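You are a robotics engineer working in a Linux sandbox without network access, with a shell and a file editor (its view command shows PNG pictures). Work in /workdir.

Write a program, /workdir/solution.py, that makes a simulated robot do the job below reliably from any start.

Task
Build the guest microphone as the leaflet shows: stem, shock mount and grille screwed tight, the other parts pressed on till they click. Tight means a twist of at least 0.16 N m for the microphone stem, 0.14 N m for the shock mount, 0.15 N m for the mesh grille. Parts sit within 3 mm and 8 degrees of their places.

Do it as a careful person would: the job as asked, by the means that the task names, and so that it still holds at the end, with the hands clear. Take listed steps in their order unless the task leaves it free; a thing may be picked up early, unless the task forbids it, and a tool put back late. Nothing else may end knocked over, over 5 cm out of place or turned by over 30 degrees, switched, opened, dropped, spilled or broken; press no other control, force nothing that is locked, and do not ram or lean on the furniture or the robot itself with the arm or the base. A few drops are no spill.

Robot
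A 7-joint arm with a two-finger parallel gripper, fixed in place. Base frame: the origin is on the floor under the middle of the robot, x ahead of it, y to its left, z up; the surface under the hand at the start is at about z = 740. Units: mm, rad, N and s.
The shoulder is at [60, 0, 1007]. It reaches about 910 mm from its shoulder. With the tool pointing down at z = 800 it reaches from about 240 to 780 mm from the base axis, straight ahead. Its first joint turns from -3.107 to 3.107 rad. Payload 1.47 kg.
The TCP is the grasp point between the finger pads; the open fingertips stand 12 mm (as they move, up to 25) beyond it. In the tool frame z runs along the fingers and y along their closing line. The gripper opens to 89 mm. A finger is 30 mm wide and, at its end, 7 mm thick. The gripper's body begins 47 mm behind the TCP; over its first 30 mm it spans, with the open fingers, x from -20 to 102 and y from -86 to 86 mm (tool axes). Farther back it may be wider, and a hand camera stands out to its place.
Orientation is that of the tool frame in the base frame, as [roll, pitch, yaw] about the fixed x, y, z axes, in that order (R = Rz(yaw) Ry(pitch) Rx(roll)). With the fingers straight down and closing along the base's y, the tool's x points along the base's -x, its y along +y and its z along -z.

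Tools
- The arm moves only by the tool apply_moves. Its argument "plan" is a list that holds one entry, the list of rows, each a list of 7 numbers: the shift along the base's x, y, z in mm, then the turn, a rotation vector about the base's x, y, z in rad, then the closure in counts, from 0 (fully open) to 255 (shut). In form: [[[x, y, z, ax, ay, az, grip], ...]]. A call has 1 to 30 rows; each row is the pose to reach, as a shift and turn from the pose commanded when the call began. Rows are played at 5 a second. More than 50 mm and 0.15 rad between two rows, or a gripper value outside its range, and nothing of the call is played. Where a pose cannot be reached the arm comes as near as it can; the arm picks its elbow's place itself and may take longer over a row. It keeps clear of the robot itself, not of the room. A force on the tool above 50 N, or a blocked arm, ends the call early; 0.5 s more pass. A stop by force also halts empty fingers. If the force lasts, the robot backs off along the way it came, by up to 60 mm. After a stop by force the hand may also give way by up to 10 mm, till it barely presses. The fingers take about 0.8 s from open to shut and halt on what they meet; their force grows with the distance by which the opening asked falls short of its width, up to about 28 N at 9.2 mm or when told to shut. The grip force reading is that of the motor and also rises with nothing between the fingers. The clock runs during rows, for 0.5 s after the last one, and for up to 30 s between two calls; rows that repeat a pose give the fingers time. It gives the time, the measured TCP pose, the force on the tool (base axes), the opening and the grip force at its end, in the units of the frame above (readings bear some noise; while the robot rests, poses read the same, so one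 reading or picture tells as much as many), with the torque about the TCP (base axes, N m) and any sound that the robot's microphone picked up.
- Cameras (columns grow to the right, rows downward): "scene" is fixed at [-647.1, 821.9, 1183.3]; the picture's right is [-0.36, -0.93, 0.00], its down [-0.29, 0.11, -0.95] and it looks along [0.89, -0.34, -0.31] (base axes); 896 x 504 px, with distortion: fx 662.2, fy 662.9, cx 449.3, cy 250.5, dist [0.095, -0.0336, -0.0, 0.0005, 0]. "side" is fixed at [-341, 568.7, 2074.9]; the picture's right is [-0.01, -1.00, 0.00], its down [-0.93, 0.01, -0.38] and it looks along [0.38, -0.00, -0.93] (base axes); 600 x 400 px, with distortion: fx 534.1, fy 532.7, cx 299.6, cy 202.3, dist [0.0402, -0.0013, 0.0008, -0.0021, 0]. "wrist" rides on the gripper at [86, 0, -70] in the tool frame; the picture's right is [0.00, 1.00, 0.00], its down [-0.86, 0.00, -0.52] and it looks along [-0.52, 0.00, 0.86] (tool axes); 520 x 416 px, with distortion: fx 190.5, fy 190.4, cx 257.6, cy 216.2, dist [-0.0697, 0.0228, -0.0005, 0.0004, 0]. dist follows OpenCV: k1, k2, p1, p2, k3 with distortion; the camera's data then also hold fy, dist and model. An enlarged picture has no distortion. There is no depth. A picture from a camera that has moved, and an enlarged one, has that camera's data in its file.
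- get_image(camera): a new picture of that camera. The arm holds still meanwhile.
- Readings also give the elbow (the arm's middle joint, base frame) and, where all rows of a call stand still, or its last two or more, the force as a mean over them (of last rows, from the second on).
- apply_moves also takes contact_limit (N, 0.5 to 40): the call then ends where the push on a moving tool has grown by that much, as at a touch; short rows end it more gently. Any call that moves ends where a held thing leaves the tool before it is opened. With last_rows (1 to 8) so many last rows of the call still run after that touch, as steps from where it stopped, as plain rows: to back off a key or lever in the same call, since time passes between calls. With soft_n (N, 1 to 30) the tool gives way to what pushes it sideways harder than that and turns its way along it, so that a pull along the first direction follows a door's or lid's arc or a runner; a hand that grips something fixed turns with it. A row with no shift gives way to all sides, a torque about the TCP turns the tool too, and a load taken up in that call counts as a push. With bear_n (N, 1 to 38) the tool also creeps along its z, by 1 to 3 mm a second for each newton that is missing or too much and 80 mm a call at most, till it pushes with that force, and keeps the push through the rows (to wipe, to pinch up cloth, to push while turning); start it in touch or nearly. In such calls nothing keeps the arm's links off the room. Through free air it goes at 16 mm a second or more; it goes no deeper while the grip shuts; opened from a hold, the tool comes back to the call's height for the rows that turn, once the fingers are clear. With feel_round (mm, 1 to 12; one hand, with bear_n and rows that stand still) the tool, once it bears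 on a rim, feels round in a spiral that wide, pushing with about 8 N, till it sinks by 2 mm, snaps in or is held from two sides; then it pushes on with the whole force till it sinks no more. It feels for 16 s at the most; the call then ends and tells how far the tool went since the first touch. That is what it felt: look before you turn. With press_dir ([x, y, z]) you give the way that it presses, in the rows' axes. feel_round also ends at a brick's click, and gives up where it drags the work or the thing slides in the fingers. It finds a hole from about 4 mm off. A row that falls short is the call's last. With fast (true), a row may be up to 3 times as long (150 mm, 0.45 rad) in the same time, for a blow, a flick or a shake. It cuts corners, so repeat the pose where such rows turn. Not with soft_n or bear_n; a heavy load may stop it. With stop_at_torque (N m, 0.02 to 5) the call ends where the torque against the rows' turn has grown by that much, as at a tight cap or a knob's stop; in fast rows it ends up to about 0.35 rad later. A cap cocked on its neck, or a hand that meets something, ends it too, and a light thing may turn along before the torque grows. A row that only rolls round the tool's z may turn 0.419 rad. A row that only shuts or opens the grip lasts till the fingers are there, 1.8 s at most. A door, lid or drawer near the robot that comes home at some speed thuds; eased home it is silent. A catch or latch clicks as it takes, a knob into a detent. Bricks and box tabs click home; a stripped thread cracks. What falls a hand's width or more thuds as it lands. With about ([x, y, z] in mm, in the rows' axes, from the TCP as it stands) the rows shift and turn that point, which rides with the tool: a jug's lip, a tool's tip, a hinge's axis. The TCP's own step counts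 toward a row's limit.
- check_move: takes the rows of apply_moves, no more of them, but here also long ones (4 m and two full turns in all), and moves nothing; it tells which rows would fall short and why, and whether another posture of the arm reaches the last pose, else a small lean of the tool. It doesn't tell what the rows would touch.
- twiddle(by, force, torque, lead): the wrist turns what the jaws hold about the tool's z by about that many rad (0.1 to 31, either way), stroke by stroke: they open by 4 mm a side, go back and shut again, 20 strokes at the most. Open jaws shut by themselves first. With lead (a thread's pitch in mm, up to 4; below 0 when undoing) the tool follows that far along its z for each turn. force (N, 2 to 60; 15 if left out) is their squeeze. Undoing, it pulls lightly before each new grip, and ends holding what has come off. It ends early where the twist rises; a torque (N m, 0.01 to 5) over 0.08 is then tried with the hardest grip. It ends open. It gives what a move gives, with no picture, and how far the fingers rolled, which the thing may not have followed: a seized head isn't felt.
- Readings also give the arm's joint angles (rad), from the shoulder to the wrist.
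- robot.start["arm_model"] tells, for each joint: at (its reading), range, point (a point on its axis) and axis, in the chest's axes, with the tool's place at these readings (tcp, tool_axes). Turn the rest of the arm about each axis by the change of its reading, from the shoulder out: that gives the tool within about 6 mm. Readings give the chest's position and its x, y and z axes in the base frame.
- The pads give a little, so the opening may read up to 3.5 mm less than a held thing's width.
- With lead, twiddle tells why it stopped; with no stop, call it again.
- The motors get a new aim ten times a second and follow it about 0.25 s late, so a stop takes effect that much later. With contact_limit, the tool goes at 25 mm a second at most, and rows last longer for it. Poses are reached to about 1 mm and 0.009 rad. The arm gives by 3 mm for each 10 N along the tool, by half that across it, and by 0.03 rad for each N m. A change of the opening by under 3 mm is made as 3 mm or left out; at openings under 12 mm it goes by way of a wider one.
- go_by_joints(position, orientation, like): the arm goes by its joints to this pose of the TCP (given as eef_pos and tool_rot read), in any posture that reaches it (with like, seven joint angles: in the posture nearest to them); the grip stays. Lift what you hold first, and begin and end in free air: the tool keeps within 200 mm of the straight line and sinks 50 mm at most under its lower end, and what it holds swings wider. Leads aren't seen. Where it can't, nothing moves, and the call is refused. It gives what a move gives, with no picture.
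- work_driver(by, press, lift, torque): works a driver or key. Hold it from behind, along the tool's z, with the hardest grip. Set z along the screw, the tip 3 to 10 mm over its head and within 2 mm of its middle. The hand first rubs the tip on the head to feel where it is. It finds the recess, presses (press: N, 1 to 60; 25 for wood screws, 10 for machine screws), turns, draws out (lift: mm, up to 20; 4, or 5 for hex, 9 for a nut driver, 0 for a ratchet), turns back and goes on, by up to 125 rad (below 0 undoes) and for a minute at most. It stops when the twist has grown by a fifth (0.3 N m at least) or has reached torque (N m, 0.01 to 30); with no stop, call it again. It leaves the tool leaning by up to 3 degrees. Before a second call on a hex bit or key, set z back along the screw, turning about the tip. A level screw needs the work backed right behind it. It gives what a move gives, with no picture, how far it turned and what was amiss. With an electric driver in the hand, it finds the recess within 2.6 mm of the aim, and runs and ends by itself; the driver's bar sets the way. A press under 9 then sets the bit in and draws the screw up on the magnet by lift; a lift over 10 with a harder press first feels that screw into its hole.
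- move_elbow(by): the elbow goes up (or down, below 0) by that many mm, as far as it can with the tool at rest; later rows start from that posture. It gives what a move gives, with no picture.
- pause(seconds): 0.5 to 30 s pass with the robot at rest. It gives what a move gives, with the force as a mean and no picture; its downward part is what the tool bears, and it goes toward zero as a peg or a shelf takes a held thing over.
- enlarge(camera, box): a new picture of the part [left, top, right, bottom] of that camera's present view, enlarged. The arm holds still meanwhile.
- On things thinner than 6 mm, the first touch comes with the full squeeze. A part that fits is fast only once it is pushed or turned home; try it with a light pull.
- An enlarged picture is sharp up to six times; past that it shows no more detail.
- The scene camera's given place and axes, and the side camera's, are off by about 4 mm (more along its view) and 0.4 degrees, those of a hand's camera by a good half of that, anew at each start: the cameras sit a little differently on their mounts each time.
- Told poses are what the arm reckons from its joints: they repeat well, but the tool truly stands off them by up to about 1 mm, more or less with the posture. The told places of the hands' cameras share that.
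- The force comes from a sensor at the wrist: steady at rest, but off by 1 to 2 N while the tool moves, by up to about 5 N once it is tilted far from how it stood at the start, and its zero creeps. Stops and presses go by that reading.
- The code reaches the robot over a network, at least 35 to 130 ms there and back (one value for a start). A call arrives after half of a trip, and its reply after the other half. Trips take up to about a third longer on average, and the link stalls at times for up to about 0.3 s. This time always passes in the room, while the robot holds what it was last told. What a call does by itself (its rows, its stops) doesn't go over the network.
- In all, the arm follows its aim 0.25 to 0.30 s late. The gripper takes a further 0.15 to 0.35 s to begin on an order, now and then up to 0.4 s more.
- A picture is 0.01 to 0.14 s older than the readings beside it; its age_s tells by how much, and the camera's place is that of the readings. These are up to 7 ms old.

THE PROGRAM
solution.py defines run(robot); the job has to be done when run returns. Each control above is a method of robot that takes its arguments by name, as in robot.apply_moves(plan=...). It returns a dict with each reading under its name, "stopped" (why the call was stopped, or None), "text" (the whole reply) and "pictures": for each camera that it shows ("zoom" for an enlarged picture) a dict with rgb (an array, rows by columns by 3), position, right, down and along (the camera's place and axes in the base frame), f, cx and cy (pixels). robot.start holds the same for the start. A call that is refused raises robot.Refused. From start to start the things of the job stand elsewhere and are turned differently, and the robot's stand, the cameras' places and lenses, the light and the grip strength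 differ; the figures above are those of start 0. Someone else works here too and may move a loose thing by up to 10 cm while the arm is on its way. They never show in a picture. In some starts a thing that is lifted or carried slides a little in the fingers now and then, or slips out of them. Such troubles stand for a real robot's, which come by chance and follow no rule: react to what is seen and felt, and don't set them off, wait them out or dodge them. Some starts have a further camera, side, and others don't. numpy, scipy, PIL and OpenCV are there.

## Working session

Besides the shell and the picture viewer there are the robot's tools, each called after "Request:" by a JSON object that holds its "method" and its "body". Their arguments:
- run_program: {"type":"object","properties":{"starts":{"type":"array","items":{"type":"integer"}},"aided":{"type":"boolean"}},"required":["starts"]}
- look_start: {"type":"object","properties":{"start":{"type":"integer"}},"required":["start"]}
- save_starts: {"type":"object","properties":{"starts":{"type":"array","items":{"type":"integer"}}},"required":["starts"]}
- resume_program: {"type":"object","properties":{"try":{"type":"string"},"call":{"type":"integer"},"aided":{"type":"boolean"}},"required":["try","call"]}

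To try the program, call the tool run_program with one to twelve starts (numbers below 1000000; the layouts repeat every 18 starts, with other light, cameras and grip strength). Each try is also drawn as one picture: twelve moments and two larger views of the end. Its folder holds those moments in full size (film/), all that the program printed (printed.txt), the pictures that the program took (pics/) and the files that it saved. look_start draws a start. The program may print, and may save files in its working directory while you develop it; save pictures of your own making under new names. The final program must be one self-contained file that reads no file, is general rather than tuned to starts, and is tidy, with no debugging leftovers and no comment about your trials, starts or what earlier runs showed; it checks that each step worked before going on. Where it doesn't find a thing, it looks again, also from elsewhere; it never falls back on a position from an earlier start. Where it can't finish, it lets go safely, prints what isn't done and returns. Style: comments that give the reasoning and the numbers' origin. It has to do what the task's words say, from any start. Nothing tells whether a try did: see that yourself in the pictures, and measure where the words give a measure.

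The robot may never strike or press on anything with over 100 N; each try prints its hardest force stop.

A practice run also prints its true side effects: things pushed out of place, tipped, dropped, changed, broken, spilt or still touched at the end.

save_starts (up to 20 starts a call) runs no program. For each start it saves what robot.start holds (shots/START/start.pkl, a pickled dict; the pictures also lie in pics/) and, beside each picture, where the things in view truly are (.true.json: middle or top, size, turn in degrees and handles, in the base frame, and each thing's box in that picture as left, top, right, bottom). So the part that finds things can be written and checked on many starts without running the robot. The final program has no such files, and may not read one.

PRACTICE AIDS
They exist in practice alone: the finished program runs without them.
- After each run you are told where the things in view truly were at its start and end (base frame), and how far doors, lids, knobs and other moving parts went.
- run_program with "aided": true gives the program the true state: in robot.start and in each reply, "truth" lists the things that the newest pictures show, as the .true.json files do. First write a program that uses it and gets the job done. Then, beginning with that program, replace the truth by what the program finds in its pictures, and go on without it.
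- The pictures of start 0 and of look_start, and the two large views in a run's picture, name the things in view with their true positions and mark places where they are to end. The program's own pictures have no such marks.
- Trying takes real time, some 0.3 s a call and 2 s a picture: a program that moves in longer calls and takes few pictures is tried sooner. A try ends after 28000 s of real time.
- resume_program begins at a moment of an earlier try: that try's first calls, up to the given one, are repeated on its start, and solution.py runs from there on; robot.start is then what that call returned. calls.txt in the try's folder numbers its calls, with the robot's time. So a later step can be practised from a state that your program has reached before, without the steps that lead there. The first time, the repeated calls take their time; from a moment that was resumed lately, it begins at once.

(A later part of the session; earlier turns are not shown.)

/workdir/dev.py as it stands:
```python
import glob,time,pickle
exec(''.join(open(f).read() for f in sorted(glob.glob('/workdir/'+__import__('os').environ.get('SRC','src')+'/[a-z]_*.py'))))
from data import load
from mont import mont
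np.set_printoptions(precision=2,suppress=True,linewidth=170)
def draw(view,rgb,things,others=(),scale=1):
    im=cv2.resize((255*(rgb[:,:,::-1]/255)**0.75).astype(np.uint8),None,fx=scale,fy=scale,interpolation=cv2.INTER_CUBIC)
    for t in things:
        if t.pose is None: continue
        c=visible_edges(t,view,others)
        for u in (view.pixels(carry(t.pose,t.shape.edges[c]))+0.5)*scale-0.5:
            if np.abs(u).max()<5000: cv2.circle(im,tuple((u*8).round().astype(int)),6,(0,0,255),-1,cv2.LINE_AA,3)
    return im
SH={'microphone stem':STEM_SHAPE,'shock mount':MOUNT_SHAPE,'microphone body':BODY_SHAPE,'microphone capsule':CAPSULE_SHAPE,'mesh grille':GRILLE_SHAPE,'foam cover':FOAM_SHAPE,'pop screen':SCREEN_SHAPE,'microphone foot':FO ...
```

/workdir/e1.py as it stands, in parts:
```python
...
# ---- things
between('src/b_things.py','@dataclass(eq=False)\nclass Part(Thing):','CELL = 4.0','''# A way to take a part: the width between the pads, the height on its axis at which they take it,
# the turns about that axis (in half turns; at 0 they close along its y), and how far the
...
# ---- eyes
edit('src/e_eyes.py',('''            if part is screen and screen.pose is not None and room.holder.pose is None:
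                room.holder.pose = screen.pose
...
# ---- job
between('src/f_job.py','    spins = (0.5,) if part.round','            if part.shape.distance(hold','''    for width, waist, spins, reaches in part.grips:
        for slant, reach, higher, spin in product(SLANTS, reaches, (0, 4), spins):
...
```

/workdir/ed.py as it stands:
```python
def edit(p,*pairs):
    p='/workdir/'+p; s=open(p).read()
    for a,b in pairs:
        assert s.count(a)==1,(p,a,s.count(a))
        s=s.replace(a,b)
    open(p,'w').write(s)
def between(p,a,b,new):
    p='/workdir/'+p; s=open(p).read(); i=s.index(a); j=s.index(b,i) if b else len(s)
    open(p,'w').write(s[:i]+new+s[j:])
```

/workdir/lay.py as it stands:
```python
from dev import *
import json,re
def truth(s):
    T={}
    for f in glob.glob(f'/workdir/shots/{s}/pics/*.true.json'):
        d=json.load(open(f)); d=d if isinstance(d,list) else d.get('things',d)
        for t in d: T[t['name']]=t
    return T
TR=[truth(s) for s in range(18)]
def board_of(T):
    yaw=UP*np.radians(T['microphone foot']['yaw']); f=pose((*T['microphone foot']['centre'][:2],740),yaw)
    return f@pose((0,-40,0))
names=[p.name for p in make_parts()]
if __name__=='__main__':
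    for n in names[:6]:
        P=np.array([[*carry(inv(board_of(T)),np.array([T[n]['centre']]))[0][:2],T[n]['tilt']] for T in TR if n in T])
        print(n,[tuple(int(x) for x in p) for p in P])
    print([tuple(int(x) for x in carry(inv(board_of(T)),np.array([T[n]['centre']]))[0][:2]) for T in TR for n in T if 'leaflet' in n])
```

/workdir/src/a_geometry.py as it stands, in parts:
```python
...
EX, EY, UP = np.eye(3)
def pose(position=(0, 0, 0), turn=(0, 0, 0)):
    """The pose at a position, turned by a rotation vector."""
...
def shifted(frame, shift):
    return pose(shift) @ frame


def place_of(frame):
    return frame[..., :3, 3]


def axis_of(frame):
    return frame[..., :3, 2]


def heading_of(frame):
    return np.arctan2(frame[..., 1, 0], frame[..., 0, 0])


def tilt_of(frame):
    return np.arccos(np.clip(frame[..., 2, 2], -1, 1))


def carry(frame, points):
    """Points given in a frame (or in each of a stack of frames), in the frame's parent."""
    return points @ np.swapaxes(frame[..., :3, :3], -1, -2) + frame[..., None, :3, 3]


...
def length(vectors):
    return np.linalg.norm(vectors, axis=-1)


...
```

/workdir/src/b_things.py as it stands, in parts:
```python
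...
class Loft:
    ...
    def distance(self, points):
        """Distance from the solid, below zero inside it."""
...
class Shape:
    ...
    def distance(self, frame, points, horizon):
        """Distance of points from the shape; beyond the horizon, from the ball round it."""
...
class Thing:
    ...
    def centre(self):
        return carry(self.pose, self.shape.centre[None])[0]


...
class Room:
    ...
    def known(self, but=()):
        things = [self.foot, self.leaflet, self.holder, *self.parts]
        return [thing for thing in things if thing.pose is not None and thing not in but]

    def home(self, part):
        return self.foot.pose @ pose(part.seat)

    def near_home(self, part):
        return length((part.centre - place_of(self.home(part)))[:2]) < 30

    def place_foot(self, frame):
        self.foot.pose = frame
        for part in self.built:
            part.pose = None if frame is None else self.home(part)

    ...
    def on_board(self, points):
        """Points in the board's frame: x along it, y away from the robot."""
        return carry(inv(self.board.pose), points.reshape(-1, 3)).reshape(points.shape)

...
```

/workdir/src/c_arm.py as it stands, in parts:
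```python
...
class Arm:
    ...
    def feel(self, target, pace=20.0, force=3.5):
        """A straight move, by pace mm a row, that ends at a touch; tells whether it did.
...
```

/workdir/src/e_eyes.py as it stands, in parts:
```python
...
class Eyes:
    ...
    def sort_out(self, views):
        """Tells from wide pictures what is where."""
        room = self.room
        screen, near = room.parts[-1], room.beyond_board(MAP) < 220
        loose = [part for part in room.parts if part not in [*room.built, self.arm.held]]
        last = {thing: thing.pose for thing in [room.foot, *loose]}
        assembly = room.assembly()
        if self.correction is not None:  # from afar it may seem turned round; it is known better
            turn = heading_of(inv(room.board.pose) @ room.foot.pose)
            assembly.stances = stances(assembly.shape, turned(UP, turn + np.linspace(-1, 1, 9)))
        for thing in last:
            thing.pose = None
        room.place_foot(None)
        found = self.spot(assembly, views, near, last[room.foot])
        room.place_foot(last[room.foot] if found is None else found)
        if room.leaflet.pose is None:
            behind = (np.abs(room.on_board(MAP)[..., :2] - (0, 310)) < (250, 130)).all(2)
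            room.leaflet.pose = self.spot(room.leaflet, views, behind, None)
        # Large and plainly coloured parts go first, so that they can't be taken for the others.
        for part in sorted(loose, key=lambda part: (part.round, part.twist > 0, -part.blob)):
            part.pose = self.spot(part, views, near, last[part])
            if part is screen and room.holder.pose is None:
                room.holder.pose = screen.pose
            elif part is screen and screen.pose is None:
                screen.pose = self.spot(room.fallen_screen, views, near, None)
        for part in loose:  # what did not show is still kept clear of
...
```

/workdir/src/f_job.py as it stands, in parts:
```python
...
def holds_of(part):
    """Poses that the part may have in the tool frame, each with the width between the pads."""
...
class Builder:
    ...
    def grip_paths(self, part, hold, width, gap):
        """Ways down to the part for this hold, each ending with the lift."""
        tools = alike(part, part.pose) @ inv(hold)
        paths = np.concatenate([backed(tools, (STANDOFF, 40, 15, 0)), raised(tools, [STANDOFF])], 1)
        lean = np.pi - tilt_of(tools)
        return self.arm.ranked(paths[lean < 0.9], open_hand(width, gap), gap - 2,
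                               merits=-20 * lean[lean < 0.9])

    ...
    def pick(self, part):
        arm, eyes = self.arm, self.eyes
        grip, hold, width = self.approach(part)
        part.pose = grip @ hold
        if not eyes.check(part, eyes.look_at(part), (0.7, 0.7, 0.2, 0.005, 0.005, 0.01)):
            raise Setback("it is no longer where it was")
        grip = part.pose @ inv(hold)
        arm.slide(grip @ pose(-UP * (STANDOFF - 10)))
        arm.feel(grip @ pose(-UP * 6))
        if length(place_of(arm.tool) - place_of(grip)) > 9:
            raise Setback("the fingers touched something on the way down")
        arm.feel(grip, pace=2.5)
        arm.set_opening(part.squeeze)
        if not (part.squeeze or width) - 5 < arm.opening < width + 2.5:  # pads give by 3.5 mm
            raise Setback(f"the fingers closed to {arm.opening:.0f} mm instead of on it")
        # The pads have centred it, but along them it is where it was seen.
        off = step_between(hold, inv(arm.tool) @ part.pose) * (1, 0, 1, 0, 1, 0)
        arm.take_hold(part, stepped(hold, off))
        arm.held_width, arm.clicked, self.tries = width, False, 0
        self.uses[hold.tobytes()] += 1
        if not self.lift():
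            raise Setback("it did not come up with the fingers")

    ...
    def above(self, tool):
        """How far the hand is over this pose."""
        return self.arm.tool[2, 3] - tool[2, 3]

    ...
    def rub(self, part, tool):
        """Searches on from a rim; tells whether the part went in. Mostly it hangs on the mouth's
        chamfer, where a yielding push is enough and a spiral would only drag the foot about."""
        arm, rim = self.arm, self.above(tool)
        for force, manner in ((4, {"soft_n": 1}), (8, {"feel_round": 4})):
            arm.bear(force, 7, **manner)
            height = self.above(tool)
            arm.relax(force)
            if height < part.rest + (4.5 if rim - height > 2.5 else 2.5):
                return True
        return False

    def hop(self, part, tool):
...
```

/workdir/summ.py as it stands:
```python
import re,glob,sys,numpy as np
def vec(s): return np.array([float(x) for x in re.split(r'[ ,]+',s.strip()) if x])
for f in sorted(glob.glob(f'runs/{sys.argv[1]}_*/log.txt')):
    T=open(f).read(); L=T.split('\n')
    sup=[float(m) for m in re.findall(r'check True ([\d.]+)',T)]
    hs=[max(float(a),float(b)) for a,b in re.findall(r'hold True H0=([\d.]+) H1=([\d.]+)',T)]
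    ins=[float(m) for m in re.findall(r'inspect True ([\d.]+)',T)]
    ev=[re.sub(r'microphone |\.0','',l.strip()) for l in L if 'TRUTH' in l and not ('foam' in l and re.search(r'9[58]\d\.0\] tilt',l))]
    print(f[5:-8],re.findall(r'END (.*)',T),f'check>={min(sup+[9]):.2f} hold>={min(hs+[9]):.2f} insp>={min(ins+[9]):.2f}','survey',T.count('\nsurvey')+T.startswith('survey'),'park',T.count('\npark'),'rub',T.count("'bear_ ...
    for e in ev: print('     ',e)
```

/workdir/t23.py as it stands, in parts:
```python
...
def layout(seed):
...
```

```bash
cd /workdir; cat lg.sh; ./lg.sh 062_start106 "insert micro.*body" 26 | cut -c1-200; echo; ./lg.sh 062_start107 "insert micro.*stem" 75 | cut -c1-200
```

```text
#!/bin/bash
# lg.sh run start-pattern nlines [occurrence]
awk -v p="$2" -v n="$3" -v o="${4:-1}" '$0~p{c++; if(c==o) f=1} f{print; if(++k>=n) exit}' /workdir/runs/$1/log.txt | sed -E 's/ q=\[[^]]*\]//; s/ +/ /g; s/; the commanded.*//; s/the force on the tool changed by as much as was asked/TOUCH/; s/\[ /[/g; s/\. / /g; s/-0 /0 /g; s/microphone //g' | cut -c1-${W:-190}
insert body cpu=65
 #256 t=418.5 n=25 [-115.38 46.21 149.41 0.64 1.43 0.03 255 ] -> [333.1, 454.2, 971.2] w=41.3 F=[0.1, 0.6, -1.8] Mz=0.08 
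 hold True H0=0.84 H1=0.84 pic 257 moved [0.36 0.59 0.25 0 0.09 0.05] body c=[321.5 458.5 960.3] tilt=0.1 err=[1.5 -0.5 0.3] true tilt=0 tool err [-0.3 -0.1 -1.6]
 check True 0.00 pic 259 foot c=[306.7 490.1 763 ] tilt=0.0 err=[-1.3 -0.9 0 ] true tilt=0 yaw=-45.4/-46.0
 check False 0.00 pic 257 foot c=[306.7 490.1 763 ] tilt=0.0 err=[-1.3 -0.9 0 ] true tilt=0 yaw=-45.4/-46.0
 check False 0.00 pic 257 stem c=[326.4 470.1 799 ] tilt=0.0 err=[-0.6 -0.9 0 ] true tilt=0
 check True 0.85 pic 257 shock mount c=[327.9 469.8 846 ] tilt=0.0 err=[0.9 -1.2 0 ] true tilt=0
 #260 t=421.3 n=2 [6.41 11.3 -32.85 0 0 0 255 ] {'contact_limit': 6} -> [339.5, 465.7, 938.1] w=41.3 F=[0.3, 0.3, -1.9] Mz=0.06 
 hold True H0=0.81 H1=0.81 pic 261 moved [-0.19 0.46 -0.16 0 -0.01 0.04] body c=[327.9 469.5 927.4] tilt=0.2 err=[0.9 -1.5 -0.6] true tilt=0 tool err [0.6 1 -1.4]
 check False 0.00 pic 261 foot c=[308.2 489.7 763 ] tilt=0.0 err=[0.2 -1.3 0 ] true tilt=0 yaw=-45.4/-46.0
 check False 0.00 pic 261 stem c=[327.9 469.8 799 ] tilt=0.0 err=[0.9 -1.2 0 ] true tilt=0
 check True 0.86 pic 261 shock mount c=[327.1 469.5 846 ] tilt=0.0 err=[0.1 -1.5 0 ] true tilt=0
 #263 t=423.0 n=1 [-0.74 -0.07 -8.93 0 0 0 255 ] {'contact_limit': 6} -> [338.6, 465.0, 929.4] w=41.3 F=[0.1, 0.5, -1.7] Mz=0.08 
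 #264 t=424.2 n=3 [0.16 0.63 -0.23 0 0 0 255 ] -> [338.9, 466.3, 928.6] w=41.3 F=[0.1, 0.7, -1.9] Mz=0.09 
 #265 t=426.0 n=22 [-0.14 -0.67 -32.43 0 0 0 255 ] {'contact_limit': 3.5} -> [339.7, 465.1, 923.2] w=41.3 F=[1.7, 0.5, -1.6] Mz=0.03 stopped in row 6: TOUCH
 #266 t=428.0 n=7 [0 0 0 0 0 0 255.] {'bear_n': 4, 'soft_n': 1} -> [340.0, 465.3, 918.9] w=41.3 F=[0.3, 0.5, -1.9] Mz=0.1 
 #267 t=430.6 n=10 [0 0 3 0 0 0 255.] {'contact_limit': 2.0} -> [340.2, 465.3, 921.8] w=41.3 F=[0.2, 0.7, -2.0] Mz=0.11 
 #268 t=437.6 n=7 [0 0 0 0 0 0 255.] {'bear_n': 8, 'feel_round': 4} -> [340.2, 464.0, 901.5] w=41.3 F=[1.1, 2.7, 0.4] Mz=0.05 stopped in row 7: it sank and bears again, or is held from two s
 #269 t=440.2 n=10 [0 0 6 0 0 0 255.] {'contact_limit': 4.0} -> [340.4, 464.0, 906.8] w=41.3 F=[0.4, 1.5, -2.2] Mz=0.09 
 inserted over_seat=6.7
press body cpu=66
 #270 t=442.3 n=7 [0 0 0 0 0 0 255.] {'bear_n': 6, 'soft_n': 1} -> [340.3, 464.0, 901.4] w=41.3 F=[0.1, 0.0, 4.3] Mz=0.06 
 #271 t=444.9 n=10 [0 0 4.5 0 0 0 255 ] {'contact_limit': 3.0} -> [340.3, 464.0, 903.3] w=41.3 F=[-0.1, 0.7, -1.9] Mz=0.06 
 #272 t=446.1 n=1 [0 0 0 0 0 0 106.01] -> [340.2, 464.0, 904.0] w=51.5 F=[0.4, 0.5, 0.3] Mz=0.1 
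 #273 t=447.5 n=4 [65.35 -25.08 -0.53 0 0 0 106.01] -> [405.2, 438.4, 902.9] w=51.5 F=[0.2, 0.5, 0.9] Mz=0.08 
 #274 t=448.9 n=1 [0 0 0 0 0 0 209.16] -> [405.2, 438.4, 902.9] w=15.7 F=[0.3, 0.4, 1.0] Mz=0.07 

insert stem cpu=48
 #53 t=109.2 n=1 [0] {'by': 80} -> [74.1, 607.4, 818.7] w=30.0 F=[0.0, 0.2, -1.4] Mz=-0.02 
 #54 t=115.7 n=29 [238.16 -92.26 29.46 -0.28 1.66 -0.55 255 ] -> [312.1, 515.8, 848.0] w=30.0 F=[-0.1, 0.4, -1.5] Mz=0.06 
 hold True H0=0.64 H1=0.65 pic 55 moved [-0.06 -0.42 -0.1 -0.04 -0.15 -0.08] stem c=[293.8 519 854.8] tilt=0.3 err=[-0.2 0 -0.2] true tilt=1 tool err [-0.1 0 0.3]
 check True 0.70 pic 57 foot c=[272.8 526.9 763 ] tilt=0.0 err=[0.8 -0.1 0 ] true tilt=0 yaw=-45.0/-45.0
 check True 0.75 pic 55 foot c=[272.8 527 763 ] tilt=0.0 err=[0.8 0 0 ] true tilt=0 yaw=-45.0/-45.0
 #58 t=118.5 n=2 [-1.22 -11.75 -32.88 0 0.01 0 255 ] {'contact_limit': 6} -> [311.7, 503.1, 814.8] w=30.0 F=[0.0, 0.2, -1.2] Mz=0.03 
 hold True H0=0.65 H1=0.64 pic 59 moved [0.34 -0.14 0.26 -0.04 -0.09 -0.08] stem c=[293 506.2 822 ] tilt=0.4 err=[0 -0.8 0 ] true tilt=1 tool err [0 -0.8 -0.1]
 check False 0.00 pic 59 foot c=[272.8 527 763 ] tilt=0.0 err=[0.8 0 0 ] true tilt=0 yaw=-45.0/-45.0
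 #61 t=120.0 n=1 [-0.37 1.05 -8.91 0 0 0 255 ] {'contact_limit': 6} -> [310.6, 504.3, 806.1] w=30.0 F=[-0.1, 0.2, -1.3] Mz=0.04 
 #62 t=121.2 n=3 [0.73 -0.15 -0.21 0 0 0 255 ] -> [311.6, 504.5, 805.8] w=30.0 F=[0.1, 0.0, -1.4] Mz=0.01 
 #63 t=122.6 n=12 [-0.27 -0.35 -17.91 0 0 0 255 ] {'contact_limit': 3.5} -> [311.3, 504.6, 803.6] w=30.0 F=[-0.1, 0.1, 0.4] Mz=0.06 stopped in row 4: TOUCH
 #64 t=124.7 n=7 [0 0 0 0 0 0 255.] {'bear_n': 4, 'soft_n': 1} -> [311.3, 504.6, 803.6] w=30.0 F=[-0.1, 0.5, 1.0] Mz=0.05 
 #65 t=127.3 n=10 [0 0 3 0 0 0 255.] {'contact_limit': 2.0} -> [311.3, 504.5, 805.8] w=30.0 F=[-0.1, 0.4, -1.3] Mz=0.06 
 #66 t=135.0 n=7 [0 0 0 0 0 0 255.] {'bear_n': 8, 'feel_round': 4} -> [307.7, 503.8, 798.1] w=30.0 F=[0.9, -0.5, 1.1] Mz=0.04 stopped in row 7: it sank and bears again, or is held from two s
 #67 t=137.6 n=10 [0 0 6 0 0 0 255.] {'contact_limit': 4.0} -> [307.2, 504.0, 804.3] w=30.0 F=[-0.1, 0.2, -1.4] Mz=0.03 
 inserted over_seat=12.5
screw stem cpu=49
 TRUTH stem [284.0, 509.0, 810.0] -> [292.0, 507.0, 803.0] tilt 0 at #68
 #68 t=138.9 n=1 [0 0 0 0 0 0 140.39] -> [307.1, 504.0, 804.4] w=39.6 F=[0.0, 0.3, 0.3] Mz=0.06 
 #69 t=140.3 n=4 [62.45 -12.81 28.91 0 0 0 140.39] -> [369.0, 491.2, 832.7] w=39.6 F=[-0.1, 0.3, 0.4] Mz=0.06 
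 #70 t=141.7 n=1 [0 0 0 0 0 0 134.66] -> [369.9, 491.2, 833.3] w=42.4 F=[0.0, 0.1, 0.1] Mz=0.02 
 #72 t=146.5 n=20 [-81.57 16.12 41.89 -0.12 -1.14 0.18 134.66] -> [288.2, 507.1, 875.3] w=42.4 F=[-0.1, 0.2, 0.5] Mz=0.0 
 check True 0.54 pic 73 stem c=[288.5 507.1 808.8] tilt=0.3 err=[-3.5 0.1 5.8] true tilt=0
SETBACK in screw: it is not to be seen on its place
SETBACK in advance: it is not to be seen on its place
back_off cpu=50
 #74 t=147.9 n=1 [0 0 0 0 0 0 99.13] -> [288.3, 507.0, 875.2] w=54.4 F=[-0.2, 0.3, 0.2] Mz=0.0 
 #75 t=150.3 n=3 [0.09 -0.3 45 0 0 0 99.13] {'contact_limit': 10} -> [287.8, 506.8, 920.6] w=54.4 F=[-0.2, 0.3, 0.1] Mz=0.0 
advance stem cpu=50
survey cpu=50
 #77 t=155.0 n=18 [-206.31 71.5 139.4 0.22 0.04 -1.85 99.13] -> [82.0, 578.7, 1059.8] w=54.4 F=[0.0, 0.3, 0.4] Mz=0.0 
 #81 t=157.3 n=6 [119.49 -120.82 0.2 0 -0.01 0 99.13] -> [202.2, 457.0, 1059.9] w=54.4 F=[0.1, 0.1, 0.3] Mz=0.01 
 #85 t=159.7 n=7 [-0.71 0.88 0.1 0.35 -0.35 0 99.13] -> [200.3, 458.4, 1059.2] w=54.4 F=[-0.2, -0.4, 0.2] Mz=0.03 
 #89 t=162.0 n=7 [121.18 -120.95 0.8 -0.35 0.36 0 99.13] -> [321.8, 337.6, 1060.1] w=54.4 F=[0.0, 0.4, 0.2] Mz=-0.01 
 spot 1.17 1.19 foot c=[272.8 527 763 ] tilt=0.0 err=[0.8 0 0 ] true tilt=0 yaw=-45.0/-45.0
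 spot 0.99 0.92 pop screen c=[108.6 706.5 856.5] tilt=0.6 err=[-1.4 2.5 -0.5] true tilt=0 yaw=-44.8/-45.0
 spot 1.25 1.30 foam cover c=[413.9 205.2 769.1] tilt=3.0 err=[-0.1 2.2 0.1] true tilt=0
 spot 1.13 1.14 body c=[176.6 435 768.7] tilt=90.1 err=[1.6 -2 1.7] true tilt=90
 spot 0.98 0.95 capsule c=[404.2 509.5 757.4] tilt=6.6 err=[0.2 0.5 0.4] true tilt=0
 spot 1.04 1.10 shock mount c=[221.5 721.8 766.8] tilt=9.2 err=[0.5 0.8 0.8] true tilt=17
 spot 1.05 1.06 mesh grille c=[433.2 392.8 769 ] tilt=0.3 err=[0.2 0.8 0 ] true tilt=0
 spot 0.53 0.97 stem c=[259.1 208.5 753.2] tilt=89.7 err=[-32.9 -298.5 -49.8] true tilt=0
 = foot c=[272.8 527 763 ] tilt=0.0 err=[0.8 0 0 ] true tilt=0 yaw=-45.0/-45.0
 = leaflet c=[532.9 692.8 872.8] tilt=0.0
 = pop screen's holder c=[109.3 705.6 753.5] tilt=0.6
 = stem c=[259.1 208.5 753.2] tilt=89.7 err=[-32.9 -298.5 -49.8] true tilt=0
 = shock mount c=[221.5 721.8 766.8] tilt=9.2 err=[0.5 0.8 0.8] true tilt=17
 = body c=[176.6 435 768.7] tilt=90.1 err=[1.6 -2 1.7] true tilt=90
 = capsule c=[404.2 509.5 757.4] tilt=6.6 err=[0.2 0.5 0.4] true tilt=0
 = mesh grille c=[433.2 392.8 769 ] tilt=0.3 err=[0.2 0.8 0 ] true tilt=0
 = foam cover c=[413.9 205.2 769.1] tilt=3.0 err=[-0.1 2.2 0.1] true tilt=0
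 = pop screen c=[108.6 706.5 856.5] tilt=0.6 err=[-1.4 2.5 -0.5] true tilt=0 yaw=-44.8/-45.0
 correction [3.83 -0.36 -1.33 0 0 0 ]
inspect stem cpu=70
 #93 t=184.6 n=7 [-52.88 -112.09 -199 -0.12 0.16 -0.23 99.13] -> [269.4, 225.2, 861.3] w=54.4 F=[-0.3, 0.3, 0.4] Mz=0.01 
 #96 t=186.9 n=7 [-91.75 -56.32 6.4 0 0 0.52 99.13] -> [177.3, 169.1, 867.4] w=54.4 F=[0.1, 0.5, 0.5] Mz=0.0 
 #99 t=191.1 n=16 [42.16 -41.95 0.7 0 0 -1.56 99.13] -> [219.7, 127.2, 868.6] w=54.4 F=[0.0, 0.2, 0.6] Mz=0.01 
 inspect False 0.28 stem c=[259.1 208.5 755.2] tilt=89.7 err=[-32.9 -298.5 -47.8] true tilt=0
survey cpu=72
 #102 t=196.2 n=15 [-138.21 451.1 191.4 0.12 -0.17 0.28 99.13] -> [81.8, 578.6, 1059.7] w=54.4 F=[0.0, 0.0, 0.2] Mz=0.0 
 #106 t=198.4 n=6 [119.69 -120.72 0.3 0 0 0 99.13] -> [201.6, 457.6, 1060.5] w=54.4 F=[0.1, 0.3, 0.4] Mz=-0.01 
 #110 t=200.9 n=7 [-0.11 0.28 -0.5 0.35 -0.35 0 99.13] -> [201.1, 457.7, 1060.1] w=54.4 F=[0.1, 0.3, 0.5] Mz=-0.01 
 #114 t=203.3 n=7 [120.38 -120.25 -0.1 -0.36 0.35 0 99.13] -> [321.6, 337.4, 1059.5] w=54.4 F=[0.1, 0.3, 0.4] Mz=-0.01 
 spot 1.17 1.18 foot c=[272.8 527 763 ] tilt=0.0 err=[0.8 0 0 ] true tilt=0 yaw=-45.0/-45.0
 spot 0.79 0.64 pop screen c=[108.6 706.5 856.5] tilt=0.6 err=[-1.4 2.5 -0.5] true tilt=0 yaw=-44.8/-45.0
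 spot 1.11 1.11 foam cover c=[413.9 205.2 769.1] tilt=3.0 err=[-0.1 2.2 0.1] true tilt=0
 spot 1.14 1.14 body c=[176.6 435 768.7] tilt=90.1 err=[1.6 -2 1.7] true tilt=90
 spot 0.94 0.95 capsule c=[404.2 509.5 757.4] tilt=6.6 err=[0.2 0.5 0.4] true tilt=0
 spot 0.97 0.97 shock mount c=[221.5 721.8 766.8] tilt=9.2 err=[0.5 0.8 0.8] true tilt=17
 spot 1.20 1.22 mesh grille c=[433.2 392.8 769 ] tilt=0.3 err=[0.2 0.8 0 ] true tilt=0
 spot 0.63 1.20 stem c=[42.9 412.9 776.2] tilt=7.5 err=[-249.1 -94.1 -26.8] true tilt=0
 = foot c=[272.8 527 763 ] tilt=0.0 err=[0.8 0 0 ] true tilt=0 yaw=-45.0/-45.0
 = leaflet c=[532.9 692.8 872.8] tilt=0.0
 = pop screen's holder c=[109.3 705.6 753.5] tilt=0.6
```

```bash
cd /workdir; python - <<'E'
from ed import *
edit('src/f_job.py',
("""        if length(place_of(arm.tool) - place_of(grip)) > 9:
            raise Setback""","""        if length(place_of(arm.tool) - place_of(grip)) > 9:
            eyes.in_doubt = True
            raise Setback"""),
("""            if height < part.rest + (4.5 if rim - height > 2.5 else 2.5):
                return True
""","""            if height < part.rest + (4.5 if rim - height > 2.5 else 2.5):
                arm.feel(shifted(arm.tool, UP * (height - self.above(tool))), pace=1.5)
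                return True
"""))
edit('src/e_eyes.py',
("""        loose = [part for part in room.parts if part not in [*room.built, self.arm.held]]
        last = {thing: thing.pose for thing in [room.foot, *loose]}
""","""        loose = [part for part in room.parts if part not in [*room.built, self.arm.held]]
        last = {thing: thing.pose for thing in [room.foot, *loose]}
        # A part that is partly on can't be made out from afar; it goes where the foot goes.
        riders = [part for part in loose if part.pose is not None and room.near_home(part)]
        loose = [part for part in loose if part not in riders]
"""),
("""        room.place_foot(last[room.foot] if found is None else found)
""","""        room.place_foot(last[room.foot] if found is None else found)
        for part in riders:
            part.pose = room.foot.pose @ inv(last[room.foot]) @ last[part]
"""))
E
grep -n "def sort_out" -A42 src/e_eyes.py
```

```text
128:    def sort_out(self, views):
129-        """Tells from wide pictures what is where."""
130-        room = self.room
131-        screen, near = room.parts[-1], room.beyond_board(MAP) < 220
132-        loose = [part for part in room.parts if part not in [*room.built, self.arm.held]]
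133-        last = {thing: thing.pose for thing in [room.foot, *loose]}
134-        # A part that is partly on can't be made out from afar; it goes where the foot goes.
135-        riders = [part for part in loose if part.pose is not None and room.near_home(part)]
136-        loose = [part for part in loose if part not in riders]
137-        assembly = room.assembly()
138-        if self.correction is not None:  # from afar it may seem turned round; it is known better
139-            turn = heading_of(inv(room.board.pose) @ room.foot.pose)
140-            assembly.stances = stances(assembly.shape, turned(UP, turn + np.linspace(-1, 1, 9)))
141-        for thing in last:
142-            thing.pose = None
143-        room.place_foot(None)
144-        found = self.spot(assembly, views, near, last[room.foot])
145-        room.place_foot(last[room.foot] if found is None else found)
146-        for part in riders:
147-            part.pose = room.foot.pose @ inv(last[room.foot]) @ last[part]
148-        if room.leaflet.pose is None:
149-            behind = (np.abs(room.on_board(MAP)[..., :2] - (0, 310)) < (250, 130)).all(2)
150-            room.leaflet.pose = self.spot(room.leaflet, views, behind, None)
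151-        # Large and plainly coloured parts go first, so that they can't be taken for the others.
152-        for part in sorted(loose, key=lambda part: (part.round, part.twist > 0, -part.blob)):
153-            part.pose = self.spot(part, views, near, last[part])
154-            if part is screen and room.holder.pose is None:
155-                room.holder.pose = screen.pose
156-            elif part is screen and screen.pose is None:
157-                screen.pose = self.spot(room.fallen_screen, views, near, None)
158-        for part in loose:  # what did not show is still kept clear of
159-            part.pose = last[part] if part.pose is None else part.pose
160-        self.map_clutter(views)
161-        if found is None:
162-            raise Setback("the microphone foot is not in sight")
163-        if room.holder.pose is None:  # the hand must not go down beside a tall thing unseen
164-            raise Setback("the pop screen is not in sight")
165-
166-    def map_clutter(self, views):
167-        """Marks the cells that no picture shows as bare table or board, or as a known thing."""
168-        room = self.room
169-        bare = [blanked(view, view.likeness[..., [BOARD, WOOD]].max(2), hulls_of(room.known()))
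170-                for view in views]
```

```bash
cd /workdir; python - <<'E'
from ed import *
edit('src/e_eyes.py',
("""        riders = [part for part in loose if part.pose is not None and room.near_home(part)]
""","""        riders = [part for part in loose if room.near_home(part)]
"""))
edit('src/b_things.py',
("""        return length((part.centre - place_of(self.home(part)))[:2]) < 30
""","""        known = part.pose is not None and self.foot.pose is not None
        return known and length((part.centre - place_of(self.home(part)))[:2]) < 30
"""))
E
./mk.sh dev; grep -n "near_home" src/*.py; ./lg.sh 062_start107 "^inspect micro.*stem" 22 4 | cut -c1-170
```

```text
src/b_things.py:288:    def near_home(self, part):
src/e_eyes.py:135:        riders = [part for part in loose if room.near_home(part)]
src/e_eyes.py:249:        found = self.find_on_seat(part, views) if room.near_home(part) else None
src/e_eyes.py:269:        if part.pose is not None and not room.near_home(part):  # it may have slipped in mid-air
src/f_job.py:150:        way = axis_of(part.pose) if self.room.near_home(part) and tilt_of(part.pose) < 0.6 else UP
inspect stem cpu=97
 #127 t=239.9 n=7 [193.07 22.59 20.79 0 0 -0.52 99.13] -> [276.5, 516.8, 909.5] w=54.4 F=[-0.3, 0.2, 0.4] Mz=0.02 
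 #130 t=242.4 n=7 [55.7 -91.07 6.5 0 0 0.52 99.13] -> [331.3, 425.8, 916.4] w=54.4 F=[0.0, -0.2, 0.3] Mz=0.01 
 #133 t=246.7 n=16 [42.62 41.74 -0.01 -0.01 0 -1.57 99.13] -> [374.5, 467.2, 916.1] w=54.4 F=[-0.4, 0.2, 0.5] Mz=0.01 
 on_seat True [0.13 0.1 0.63 0.63 0.64 0.63 0.17 0.18 0.2 0.18 0.21 0.19]
 inspect True 0.28 stem c=[291.6 507.4 803.5] tilt=0.2 err=[-0.4 0.4 0.5] true tilt=0
screw stem cpu=99
 #135 t=249.4 n=1 [0 0 0 0 0 0 134.66] -> [374.4, 467.3, 916.6] w=41.6 F=[-0.4, 0.0, 0.3] Mz=0.01 
 #137 t=252.0 n=9 [-82.86 39.98 -49.45 0 0 0.39 134.66] -> [291.0, 507.3, 866.7] w=41.6 F=[0.0, 0.5, 0.4] Mz=0.01 
 check True 0.71 pic 138 stem c=[292 507.6 804.1] tilt=0.2 err=[0 0.6 1.1] true tilt=0
 #139 t=255.8 n=4 [0.97 0.38 -69.55 0 0 0 134.66] {'contact_limit': 3.5} -> [292.3, 508.2, 797.4] w=41.6 F=[-0.1, 0.3, 0.4] Mz=0.01 
 #140 t=256.7 n=1 [0 0 0 0 0 0 140.39] -> [292.1, 507.9, 796.8] w=41.6 F=[-0.2, 0.3, 0.7] Mz=0.01 
 #141 t=258.3 n=5 [0 0 0 0 0 1.75 140.39] -> [292.3, 507.6, 797.0] w=41.6 F=[-0.2, 0.0, 0.4] Mz=0.01 
 #142 t=259.5 n=3 [0 0.6 -0.58 0 0 0 140.39] -> [292.2, 508.5, 797.0] w=41.6 F=[-0.1, 0.1, 0.5] Mz=0.01 
 #143 t=261.0 n=1 [0 0 0 0 0 0 255.] -> [293.3, 507.1, 797.1] w=29.6 F=[0.6, -2.4, 1.0] Mz=-0.01 
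 #144 t=264.0 n=8 [0 0 -0.58 0 0 -2.9 255 ] {'stop_at_torque': 0.08} -> [292.8, 506.7, 796.6] w=29.6 F=[-0.3, -4.7, 1.9] Mz=0.04 
 #145 t=266.0 n=7 [0 0 -0.52 0 0 -2.62 255 ] {'stop_at_torque': 0.08} -> [293.2, 507.3, 795.9] w=29.6 F=[1.1, -2.3, 2.4] Mz=0.04 
 #146 t=266.9 n=1 [0 0 -0.05 0 0 -0.25 255 ] {'stop_at_torque': 0.08} -> [293.3, 507.3, 795.9] w=29.6 F=[1.4, -1.8, 2.5] Mz=0.04 
 #147 t=268.1 n=1 [0 0 0 0 0 0 140.39] -> [292.5, 508.9, 795.6] w=40.0 F=[-0.2, 0.3, 0.5] Mz=0.01 
 #148 t=270.3 n=8 [0 0 0 0 0 2.9 140.39] -> [292.1, 508.9, 795.4] w=40.0 F=[-0.2, 0.0, 0.4] Mz=0.01 
 #149 t=272.4 n=7 [0 0 0 0 0 2.75 140.39] -> [291.6, 508.7, 795.3] w=40.0 F=[-0.4, 0.3, 0.0] Mz=0.01 
 #150 t=273.2 n=1 [0 0 0 0 0 0.25 140.39] -> [292.0, 508.9, 795.5] w=40.0 F=[0.1, 0.4, 0.3] Mz=0.02 
```

Request:
{"method": "run_program", "body": {"starts": [112,113,114,115,116,117,118], "aided": true}}

```text
start 112: the program ran to its end; ended at 679 s after 437 calls; force stops 0; side effects: none; picture: runs/063_start112/film.png
truly, at the start (base frame, mm): microphone stem middle [394.0, 494.0, 759.0], turned 27.0 degrees; shock mount middle [320.0, 505.0, 768.0], turned -105.0 degrees; microphone body middle [526.0, 117.0, 767.0], turned 13.0 degrees; microphone capsule middle [564.0, 336.0, 754.0], turned 123.0 degrees; mesh grille middle [331.0, 70.0, 769.0], turned 84.0 degrees; foam cover middle [291.0, -9.0, 773.0], turned -53.0 degrees; pop screen middle [475.0, 520.0, 857.0], turned -90.0 degrees; microphone foot middle [465.0, 280.0, 763.0], turned -90.0 degrees; green work board middle [425.0, 280.0, 751.0], turned -90.0 degrees
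truly, at the end (base frame, mm): microphone stem middle [465.0, 253.0, 799.0], turned 8.0 degrees; shock mount middle [465.0, 253.0, 846.0], turned -131.0 degrees; microphone body middle [465.0, 253.0, 890.0], turned 130.0 degrees; microphone capsule middle [465.0, 253.0, 940.0], turned 120.0 degrees; mesh grille middle [465.0, 253.0, 945.0], turned 123.0 degrees; foam cover middle [465.0, 253.0, 954.0], turned 22.0 degrees; pop screen middle [466.0, 329.0, 876.0], turned -90.0 degrees; microphone foot middle [465.0, 281.0, 763.0], turned -91.0 degrees; green work board middle [425.0, 280.0, 751.0], turned -90.0 degrees; guest microphone leaflet middle [760.0, 305.0, 873.0], turned -77.0 degrees
The microphone is built.

start 113: the program ran to its end; ended at 725 s after 484 calls; force stops 0; side effects: none; picture: runs/063_start113/film.png
truly, at the start (base frame, mm): microphone stem middle [186.0, 542.0, 759.0], turned 117.0 degrees; shock mount middle [262.0, 687.0, 762.0], turned -179.0 degrees; microphone body middle [414.0, 340.0, 767.0], turned 112.0 degrees; microphone capsule middle [308.0, 359.0, 757.0], turned 145.0 degrees; mesh grille middle [528.0, 429.0, 763.0], turned -42.0 degrees; foam cover middle [346.0, 192.0, 773.0], turned 68.0 degrees; pop screen middle [145.0, 668.0, 857.0], turned -45.0 degrees; microphone foot middle [308.0, 491.0, 763.0], turned -45.0 degrees; green work board middle [279.0, 463.0, 751.0], turned -45.0 degrees; guest microphone leaflet middle [507.0, 683.0, 873.0], turned -49.0 degrees
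truly, at the end (base frame, mm): microphone stem middle [328.0, 470.0, 799.0], turned -137.0 degrees; shock mount middle [328.0, 470.0, 846.0], turned 179.0 degrees; microphone body middle [328.0, 470.0, 890.0], turned 48.0 degrees; microphone capsule middle [328.0, 470.0, 940.0], turned 146.0 degrees; mesh grille middle [328.0, 470.0, 945.0], turned -40.0 degrees; foam cover middle [328.0, 470.0, 954.0], turned 89.0 degrees; pop screen middle [275.0, 525.0, 876.0], turned -45.0 degrees; microphone foot middle [309.0, 490.0, 763.0], turned -46.0 degrees; green work board middle [280.0, 463.0, 751.0], turned -45.0 degrees; guest microphone leaflet middle [507.0, 683.0, 873.0], turned -49.0 degrees
microphone body: it is no longer where it was
The microphone is built.

start 114: the program ran to its end; ended at 694 s after 445 calls; force stops 0; side effects: none; picture: runs/063_start114/film.png
truly, at the start (base frame, mm): microphone stem middle [29.0, 629.0, 759.0], turned 0.0 degrees; shock mount middle [-70.0, 603.0, 768.0], turned 49.0 degrees; microphone body middle [79.0, 493.0, 767.0], turned 46.0 degrees; microphone capsule middle [173.0, 413.0, 757.0], turned 169.0 degrees; mesh grille middle [432.0, 387.0, 769.0], turned -43.0 degrees; foam cover middle [329.0, 250.0, 775.0], turned 24.0 degrees; pop screen middle [39.0, 704.0, 857.0], turned -45.0 degrees
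truly, at the end (base frame, mm): microphone stem middle [222.0, 506.0, 799.0], turned -2.0 degrees; shock mount middle [222.0, 506.0, 846.0], turned 20.0 degrees; microphone body middle [222.0, 506.0, 890.0], turned -16.0 degrees; microphone capsule middle [222.0, 506.0, 940.0], turned 158.0 degrees; mesh grille middle [222.0, 506.0, 945.0], turned -14.0 degrees; foam cover middle [222.0, 506.0, 954.0], turned 61.0 degrees; pop screen middle [169.0, 560.0, 876.0], turned -46.0 degrees; microphone foot middle [202.0, 526.0, 763.0], turned -46.0 degrees; green work board middle [174.0, 499.0, 751.0], turned -45.0 degrees; guest microphone leaflet middle [416.0, 730.0, 873.0], turned -55.0 degrees
The microphone is built.

start 115: the program ran to its end; ended at 709 s after 451 calls; force stops 0; side effects: none; picture: runs/063_start115/film.png
truly, at the start (base frame, mm): microphone stem middle [54.0, 640.0, 759.0], turned -18.0 degrees; shock mount middle [138.0, 675.0, 768.0], turned -45.0 degrees; microphone body middle [126.0, 432.0, 767.0], turned -24.0 degrees; microphone capsule middle [322.0, 463.0, 757.0], turned 2.0 degrees; mesh grille middle [446.0, 374.0, 769.0], turned 105.0 degrees; foam cover middle [303.0, 350.0, 775.0], turned -60.0 degrees; pop screen middle [74.0, 739.0, 857.0], turned -45.0 degrees; purple t-shirt middle [689.0, 390.0, 784.0], its own corners (two of the hem, then the upper outer ends) [[617.0, 450.0, 743.0], [709.0, 395.0, 742.0], [541.0, 355.0, 752.0], [682.0, 480.0, 741.0]], the middle of its top edge [744.0, 289.0, 745.0], 12% lying open; microphone foot middle [237.0, 562.0, 763.0], turned -45.0 degrees
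truly, at the end (base frame, mm): microphone stem middle [257.0, 542.0, 799.0], turned 157.0 degrees; shock mount middle [257.0, 542.0, 846.0], turned -44.0 degrees; microphone body middle [257.0, 542.0, 890.0], turned -63.0 degrees; microphone capsule middle [257.0, 542.0, 940.0], turned 23.0 degrees; mesh grille middle [257.0, 542.0, 945.0], turned 153.0 degrees; foam cover middle [257.0, 542.0, 954.0], turned -56.0 degrees; pop screen middle [204.0, 596.0, 876.0], turned -46.0 degrees; microphone foot middle [237.0, 562.0, 763.0], turned -46.0 degrees; green work board middle [209.0, 534.0, 751.0], turned -45.0 degrees; guest microphone leaflet middle [416.0, 772.0, 873.0], turned -51.0 degrees
The microphone is built.

start 116: the program ran to its end; ended at 646 s after 422 calls; force stops 0; side effects: none; picture: runs/063_start116/film.png
truly, at the start (base frame, mm): microphone stem middle [115.0, 496.0, 759.0], turned -102.0 degrees; shock mount middle [185.0, 664.0, 768.0], turned 77.0 degrees; microphone body middle [231.0, 288.0, 767.0], turned 93.0 degrees; microphone capsule middle [194.0, 329.0, 757.0], turned -86.0 degrees; mesh grille middle [425.0, 409.0, 769.0], turned -110.0 degrees; foam cover middle [334.0, 217.0, 775.0], turned 41.0 degrees; pop screen middle [74.0, 668.0, 857.0], turned -45.0 degrees; green work board middle [209.0, 463.0, 751.0], turned -45.0 degrees
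truly, at the end (base frame, mm): microphone stem middle [258.0, 471.0, 799.0], turned 16.0 degrees; shock mount middle [258.0, 471.0, 846.0], turned 83.0 degrees; microphone body middle [258.0, 471.0, 890.0], turned -55.0 degrees; microphone capsule middle [258.0, 471.0, 940.0], turned -81.0 degrees; mesh grille middle [258.0, 471.0, 945.0], turned -90.0 degrees; foam cover middle [258.0, 471.0, 954.0], turned 65.0 degrees; pop screen middle [204.0, 525.0, 876.0], turned -44.0 degrees; microphone foot middle [238.0, 491.0, 763.0], turned -45.0 degrees; green work board middle [209.0, 463.0, 751.0], turned -45.0 degrees; guest microphone leaflet middle [467.0, 710.0, 873.0], turned -32.0 degrees
The microphone is built.

start 117: the program ran to its end; ended at 677 s after 436 calls; force stops 0; side effects: none; picture: runs/063_start117/film.png
truly, at the start (base frame, mm): microphone stem middle [163.0, 629.0, 759.0], turned 32.0 degrees; shock mount middle [229.0, 709.0, 766.0], turned 174.0 degrees; microphone body middle [324.0, 396.0, 767.0], turned 15.0 degrees; microphone capsule middle [232.0, 294.0, 751.0], turned -44.0 degrees; mesh grille middle [494.0, 392.0, 769.0], turned 177.0 degrees; foam cover middle [350.0, 223.0, 775.0], turned 102.0 degrees; pop screen middle [110.0, 704.0, 857.0], turned -45.0 degrees; microphone foot middle [272.0, 527.0, 763.0], turned -45.0 degrees; green work board middle [244.0, 499.0, 751.0], turned -45.0 degrees
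truly, at the end (base frame, mm): microphone stem middle [291.0, 506.0, 799.0], turned -146.0 degrees; shock mount middle [291.0, 506.0, 846.0], turned 119.0 degrees; microphone body middle [291.0, 506.0, 890.0], turned -137.0 degrees; microphone capsule middle [291.0, 506.0, 940.0], turned -169.0 degrees; mesh grille middle [291.0, 506.0, 945.0], turned -145.0 degrees; foam cover middle [291.0, 506.0, 954.0], turned 104.0 degrees; pop screen middle [238.0, 561.0, 876.0], turned -45.0 degrees; microphone foot middle [271.0, 526.0, 763.0], turned -46.0 degrees; green work board middle [244.0, 499.0, 751.0], turned -45.0 degrees; guest microphone leaflet middle [517.0, 729.0, 873.0], turned -62.0 degrees
The microphone is built.

start 118: the program ran to its end; ended at 666 s after 439 calls; force stops 0; side effects: none; picture: runs/063_start118/film.png
truly, at the start (base frame, mm): microphone stem middle [97.0, 563.0, 759.0], turned 114.0 degrees; shock mount middle [-9.0, 609.0, 768.0], turned -39.0 degrees; microphone body middle [392.0, 436.0, 767.0], turned -5.0 degrees; microphone capsule middle [123.0, 417.0, 757.0], turned 109.0 degrees; mesh grille middle [461.0, 264.0, 763.0], turned -180.0 degrees; foam cover middle [277.0, 229.0, 775.0], turned -56.0 degrees; pop screen middle [74.0, 668.0, 857.0], turned -45.0 degrees; microphone foot middle [237.0, 491.0, 763.0], turned -45.0 degrees; green work board middle [209.0, 463.0, 751.0], turned -45.0 degrees
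truly, at the end (base frame, mm): microphone stem middle [257.0, 472.0, 799.0], turned -49.0 degrees; shock mount middle [257.0, 472.0, 846.0], turned -65.0 degrees; microphone body middle [257.0, 472.0, 890.0], turned -28.0 degrees; microphone capsule middle [257.0, 472.0, 940.0], turned 88.0 degrees; mesh grille middle [257.0, 472.0, 945.0], turned -135.0 degrees; foam cover middle [257.0, 472.0, 954.0], turned -41.0 degrees; pop screen middle [204.0, 526.0, 876.0], turned -45.0 degrees; microphone foot middle [238.0, 492.0, 763.0], turned -45.0 degrees; green work board middle [209.0, 464.0, 751.0], turned -45.0 degrees; guest microphone leaflet middle [383.0, 700.0, 873.0], turned -37.0 degrees
The microphone is built.
```

```bash
cd /workdir; python summ.py 063 | cut -c1-200; cat t23.py
```

```text
063_start112 ['calls=437 real=685 cpu=70'] check>=0.42 hold>=0.50 insp>=0.96 survey 1 park 1 rub 0 spiral 0 cramped 0 false 8 thud 0 slants ['90', '65', '0', '65', '0', '0', '10', '10']
063_start113 ['calls=484 real=717 cpu=94'] check>=0.00 hold>=0.60 insp>=0.76 survey 2 park 1 rub 0 spiral 0 cramped 0 false 10 thud 0 slants ['90', '78', '0', '78', '78', '0', '0', '0', '10']
      TRUTH body [414, 339, 767] -> [417, 403, 767] tilt 90 at #222
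063_start114 ['calls=445 real=704 cpu=68'] check>=0.48 hold>=0.59 insp>=1.02 survey 1 park 0 rub 1 spiral 1 cramped 0 false 8 thud 0 slants ['65', '0', '65', '0', '0', '0', '20']
063_start115 ['calls=451 real=769 cpu=74'] check>=0.36 hold>=0.58 insp>=0.81 survey 1 park 0 rub 2 spiral 2 cramped 0 false 7 thud 0 slants ['78', '0', '65', '0', '0', '0', '30']
063_start116 ['calls=422 real=690 cpu=64'] check>=0.35 hold>=0.54 insp>=1.00 survey 1 park 0 rub 2 spiral 0 cramped 0 false 8 thud 0 slants ['65', '0', '65', '0', '0', '0', '10']
      TRUTH foam cover [260, 469, 996] -> [258, 470, 972] tilt 5 at #369
063_start117 ['calls=436 real=690 cpu=70'] check>=0.34 hold>=0.51 insp>=0.96 survey 1 park 0 rub 1 spiral 1 cramped 0 false 8 thud 0 slants ['78', '30', '65', '90', '0', '0', '20']
063_start118 ['calls=439 real=693 cpu=73'] check>=0.40 hold>=0.58 insp>=0.87 survey 1 park 1 rub 0 spiral 0 cramped 0 false 7 thud 0 slants ['90', '78', '0', '65', '0', '0', '0', '10']
from lay import *
import sys
RANGE=[((-220,20),(-60,40)),((-260,-100),(-145,190)),((-65,200),(-130,110)),((-60,160),(-150,140)),((190,320),(-145,150)),((175,330),(-145,145))]
def layout(seed):
    rng=np.random.default_rng(seed); s=int(rng.integers(18)); T=TR[s]
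    class R: start=pickle.load(open(f'shots/{s}/start.pkl','rb')); Refused=Exception
    b=Builder(R()); room=b.room; B=room.board.pose=board_of(T)
    room.place_foot(B@pose((0,40,6))); room.holder.pose=room.parts[6].pose=B@pose((-240,50,6))
    room.leaflet.pose=B@pose((rng.uniform(-40,100),rng.uniform(305,355),133))@turned(UP,rng.uniform(-.25,.25))@pose(-LEAFLET_SHAPE.centre)
    for i,(p,(X,Y)) in enumerate(zip(room.parts,RANGE)):
        while True:
            lie=i in(0,2) or rng.random()<(0.06 if i==3 else 0)
            P=B@pose((rng.uniform(*X),rng.uniform(*Y),30))@turned(UP,rng.uniform(0,7))@turned(EY,np.radians((96 if i==0 else 90)*lie))@pose(-p.shape.centre)
            P=room.settled(p.shape,P)
            if room.distance(carry(P,p.shape.edges)).min()>10: break
        p.pose=P
    return b
def solve(b,part):
    holds=list(holds_of(part)); 
    for k,onward in enumerate((b.seat_paths,b.parking_paths)):
        for gap in (8,4):
            for hold,width in holds:
                paths=b.grip_paths(part,hold,width,gap)
                if len(paths) and len(onward(part,hold,width)): return f"{'SP'[k]}{gap}"
    return 'XX'
if __name__=='__main__':
  for seed in range(int(sys.argv[1]),int(sys.argv[2])):
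    b=layout(seed); room=b.room; out=[]; t0=time.time()
    for part in room.parts[:6]:
        r=solve(b,part); out.append(r)
        room.built.append(part); room.place_foot(room.foot.pose)
    print(seed,*out,round(time.time()-t0),flush=True)
```

```bash
cd /workdir; cat lay.py | head -30; (OMP_NUM_THREADS=1 timeout 500 python t23.py 1000 1150 > o0.txt 2>&1 &) ; OMP_NUM_THREADS=1 timeout 500 python t23.py 2000 2150 > o1.txt 2>&1; sleep 5; cat o0.txt o1.txt | wc -l; for k in 2 3 4 5 6 7; do cat o0.txt o1.txt | cut -d' ' -f$k | sort | uniq -c | tr '\n' ' '; echo; done; grep -h XX o0.txt o1.txt
```

```text
from dev import *
import json,re
def truth(s):
    T={}
    for f in glob.glob(f'/workdir/shots/{s}/pics/*.true.json'):
        d=json.load(open(f)); d=d if isinstance(d,list) else d.get('things',d)
        for t in d: T[t['name']]=t
    return T
TR=[truth(s) for s in range(18)]
def board_of(T):
    yaw=UP*np.radians(T['microphone foot']['yaw']); f=pose((*T['microphone foot']['centre'][:2],740),yaw)
    return f@pose((0,-40,0))
names=[p.name for p in make_parts()]
if __name__=='__main__':
    for n in names[:6]:
        P=np.array([[*carry(inv(board_of(T)),np.array([T[n]['centre']]))[0][:2],T[n]['tilt']] for T in TR if n in T])
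        print(n,[tuple(int(x) for x in p) for p in P])
    print([tuple(int(x) for x in carry(inv(board_of(T)),np.array([T[n]['centre']]))[0][:2]) for T in TR for n in T if 'leaflet' in n])
300
     10 P4      37 P8      54 S4     198 S8       1 XX 
    299 S8       1 XX 
      2 S4     298 S8 
    300 S8 
    300 S8 
    300 S8 
2034 XX S8 S8 S8 S8 S8 5
2060 S8 XX S8 S8 S8 S8 16
```

```bash
cd /workdir; cat > t38.py <<'E'
from t23 import *
for seed,i in ((2034,0),(2060,1)):
    b=layout(seed); room=b.room
    for p in room.parts[:i]: room.built.append(p); room.place_foot(room.foot.pose)
    p=room.parts[i]
    print(seed,'board',place_of(room.board.pose),np.degrees(heading_of(room.board.pose)))
    for t in room.known(): print('  ',t.name,room.on_board(t.centre),'axis',axis_of(t.pose)@room.board.pose[:3,:3],'gap',round(float(t.shape.distance(t.pose,carry(p.pose,p.shape.edges),100).min()),1))
    print('reach',length(p.centre[:2]-b.arm.kinematics.points[0,:2]))
    for gap in (8,4.5,3):
        print(gap,[(round(180-np.degrees(tilt_of(h))),w) for h,w in holds_of(p) if len(b.grip_paths(p,h,w,gap))][:10])
E
python t38.py
```

```text
2034 board [208.72 462.72 740.  ] -45.00000000000001
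   microphone foot [ 0.   40.   23.02] axis [0. 0. 1.] gap 95.5
   leaflet [ 70.64 343.93 133.  ] axis [0. 0. 1.] gap 151.4
   pop screen's holder [-240.   50.   14.] axis [0. 0. 1.] gap 12.5
   microphone stem [-205.53   14.78   19.5 ] axis [ 0.79  0.6  -0.1 ] gap -3.0
   shock mount [-173.13  -26.99   28.  ] axis [0. 0. 1.] gap 12.1
   microphone body [169.77 -27.86  27.  ] axis [-0.57  0.82  0.  ] gap 299.6
   microphone capsule [134.87 102.36  17.  ] axis [0. 0. 1.] gap 302.5
   mesh grille [252.48  18.76  28.5 ] axis [0. 0. 1.] gap 397.6
   foam cover [259.52  85.89  34.65] axis [0. 0. 1.] gap 399.4
   pop screen [-240.   50.  117.] axis [0. 0. 1.] gap 25.6
reach 618.656916597487
8 []
4.5 []
3 []
2060 board [208.72 533.72 740.  ] -45.00000000000001
   microphone foot [ 0.   40.   23.02] axis [0. 0. 1.] gap 154.2
   leaflet [ 70.99 330.38 133.  ] axis [0. 0. 1.] gap 115.9
   pop screen's holder [-240.   50.   14.] axis [0. 0. 1.] gap 15.5
   microphone stem [28. 40. 59.] axis [0. 0. 1.] gap 230.2
   shock mount [-259.69  114.25   28.  ] axis [0. 0. 1.] gap -14.0
   microphone body [ 81.42 -98.15  27.  ] axis [1.   0.09 0.  ] gap 321.7
   microphone capsule [ -56.64 -101.51   17.5 ] axis [0.93 0.36 0.  ] gap 251.7
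   mesh grille [291.05 -81.82  28.5 ] axis [0. 0. 1.] gap 524.8
   foam cover [203.57  31.46  34.65] axis [0. 0. 1.] gap 402.5
   pop screen [-240.   50.  117.] axis [0. 0. 1.] gap 28.9
reach 799.448528348505
8 []
4.5 []
3 []
```

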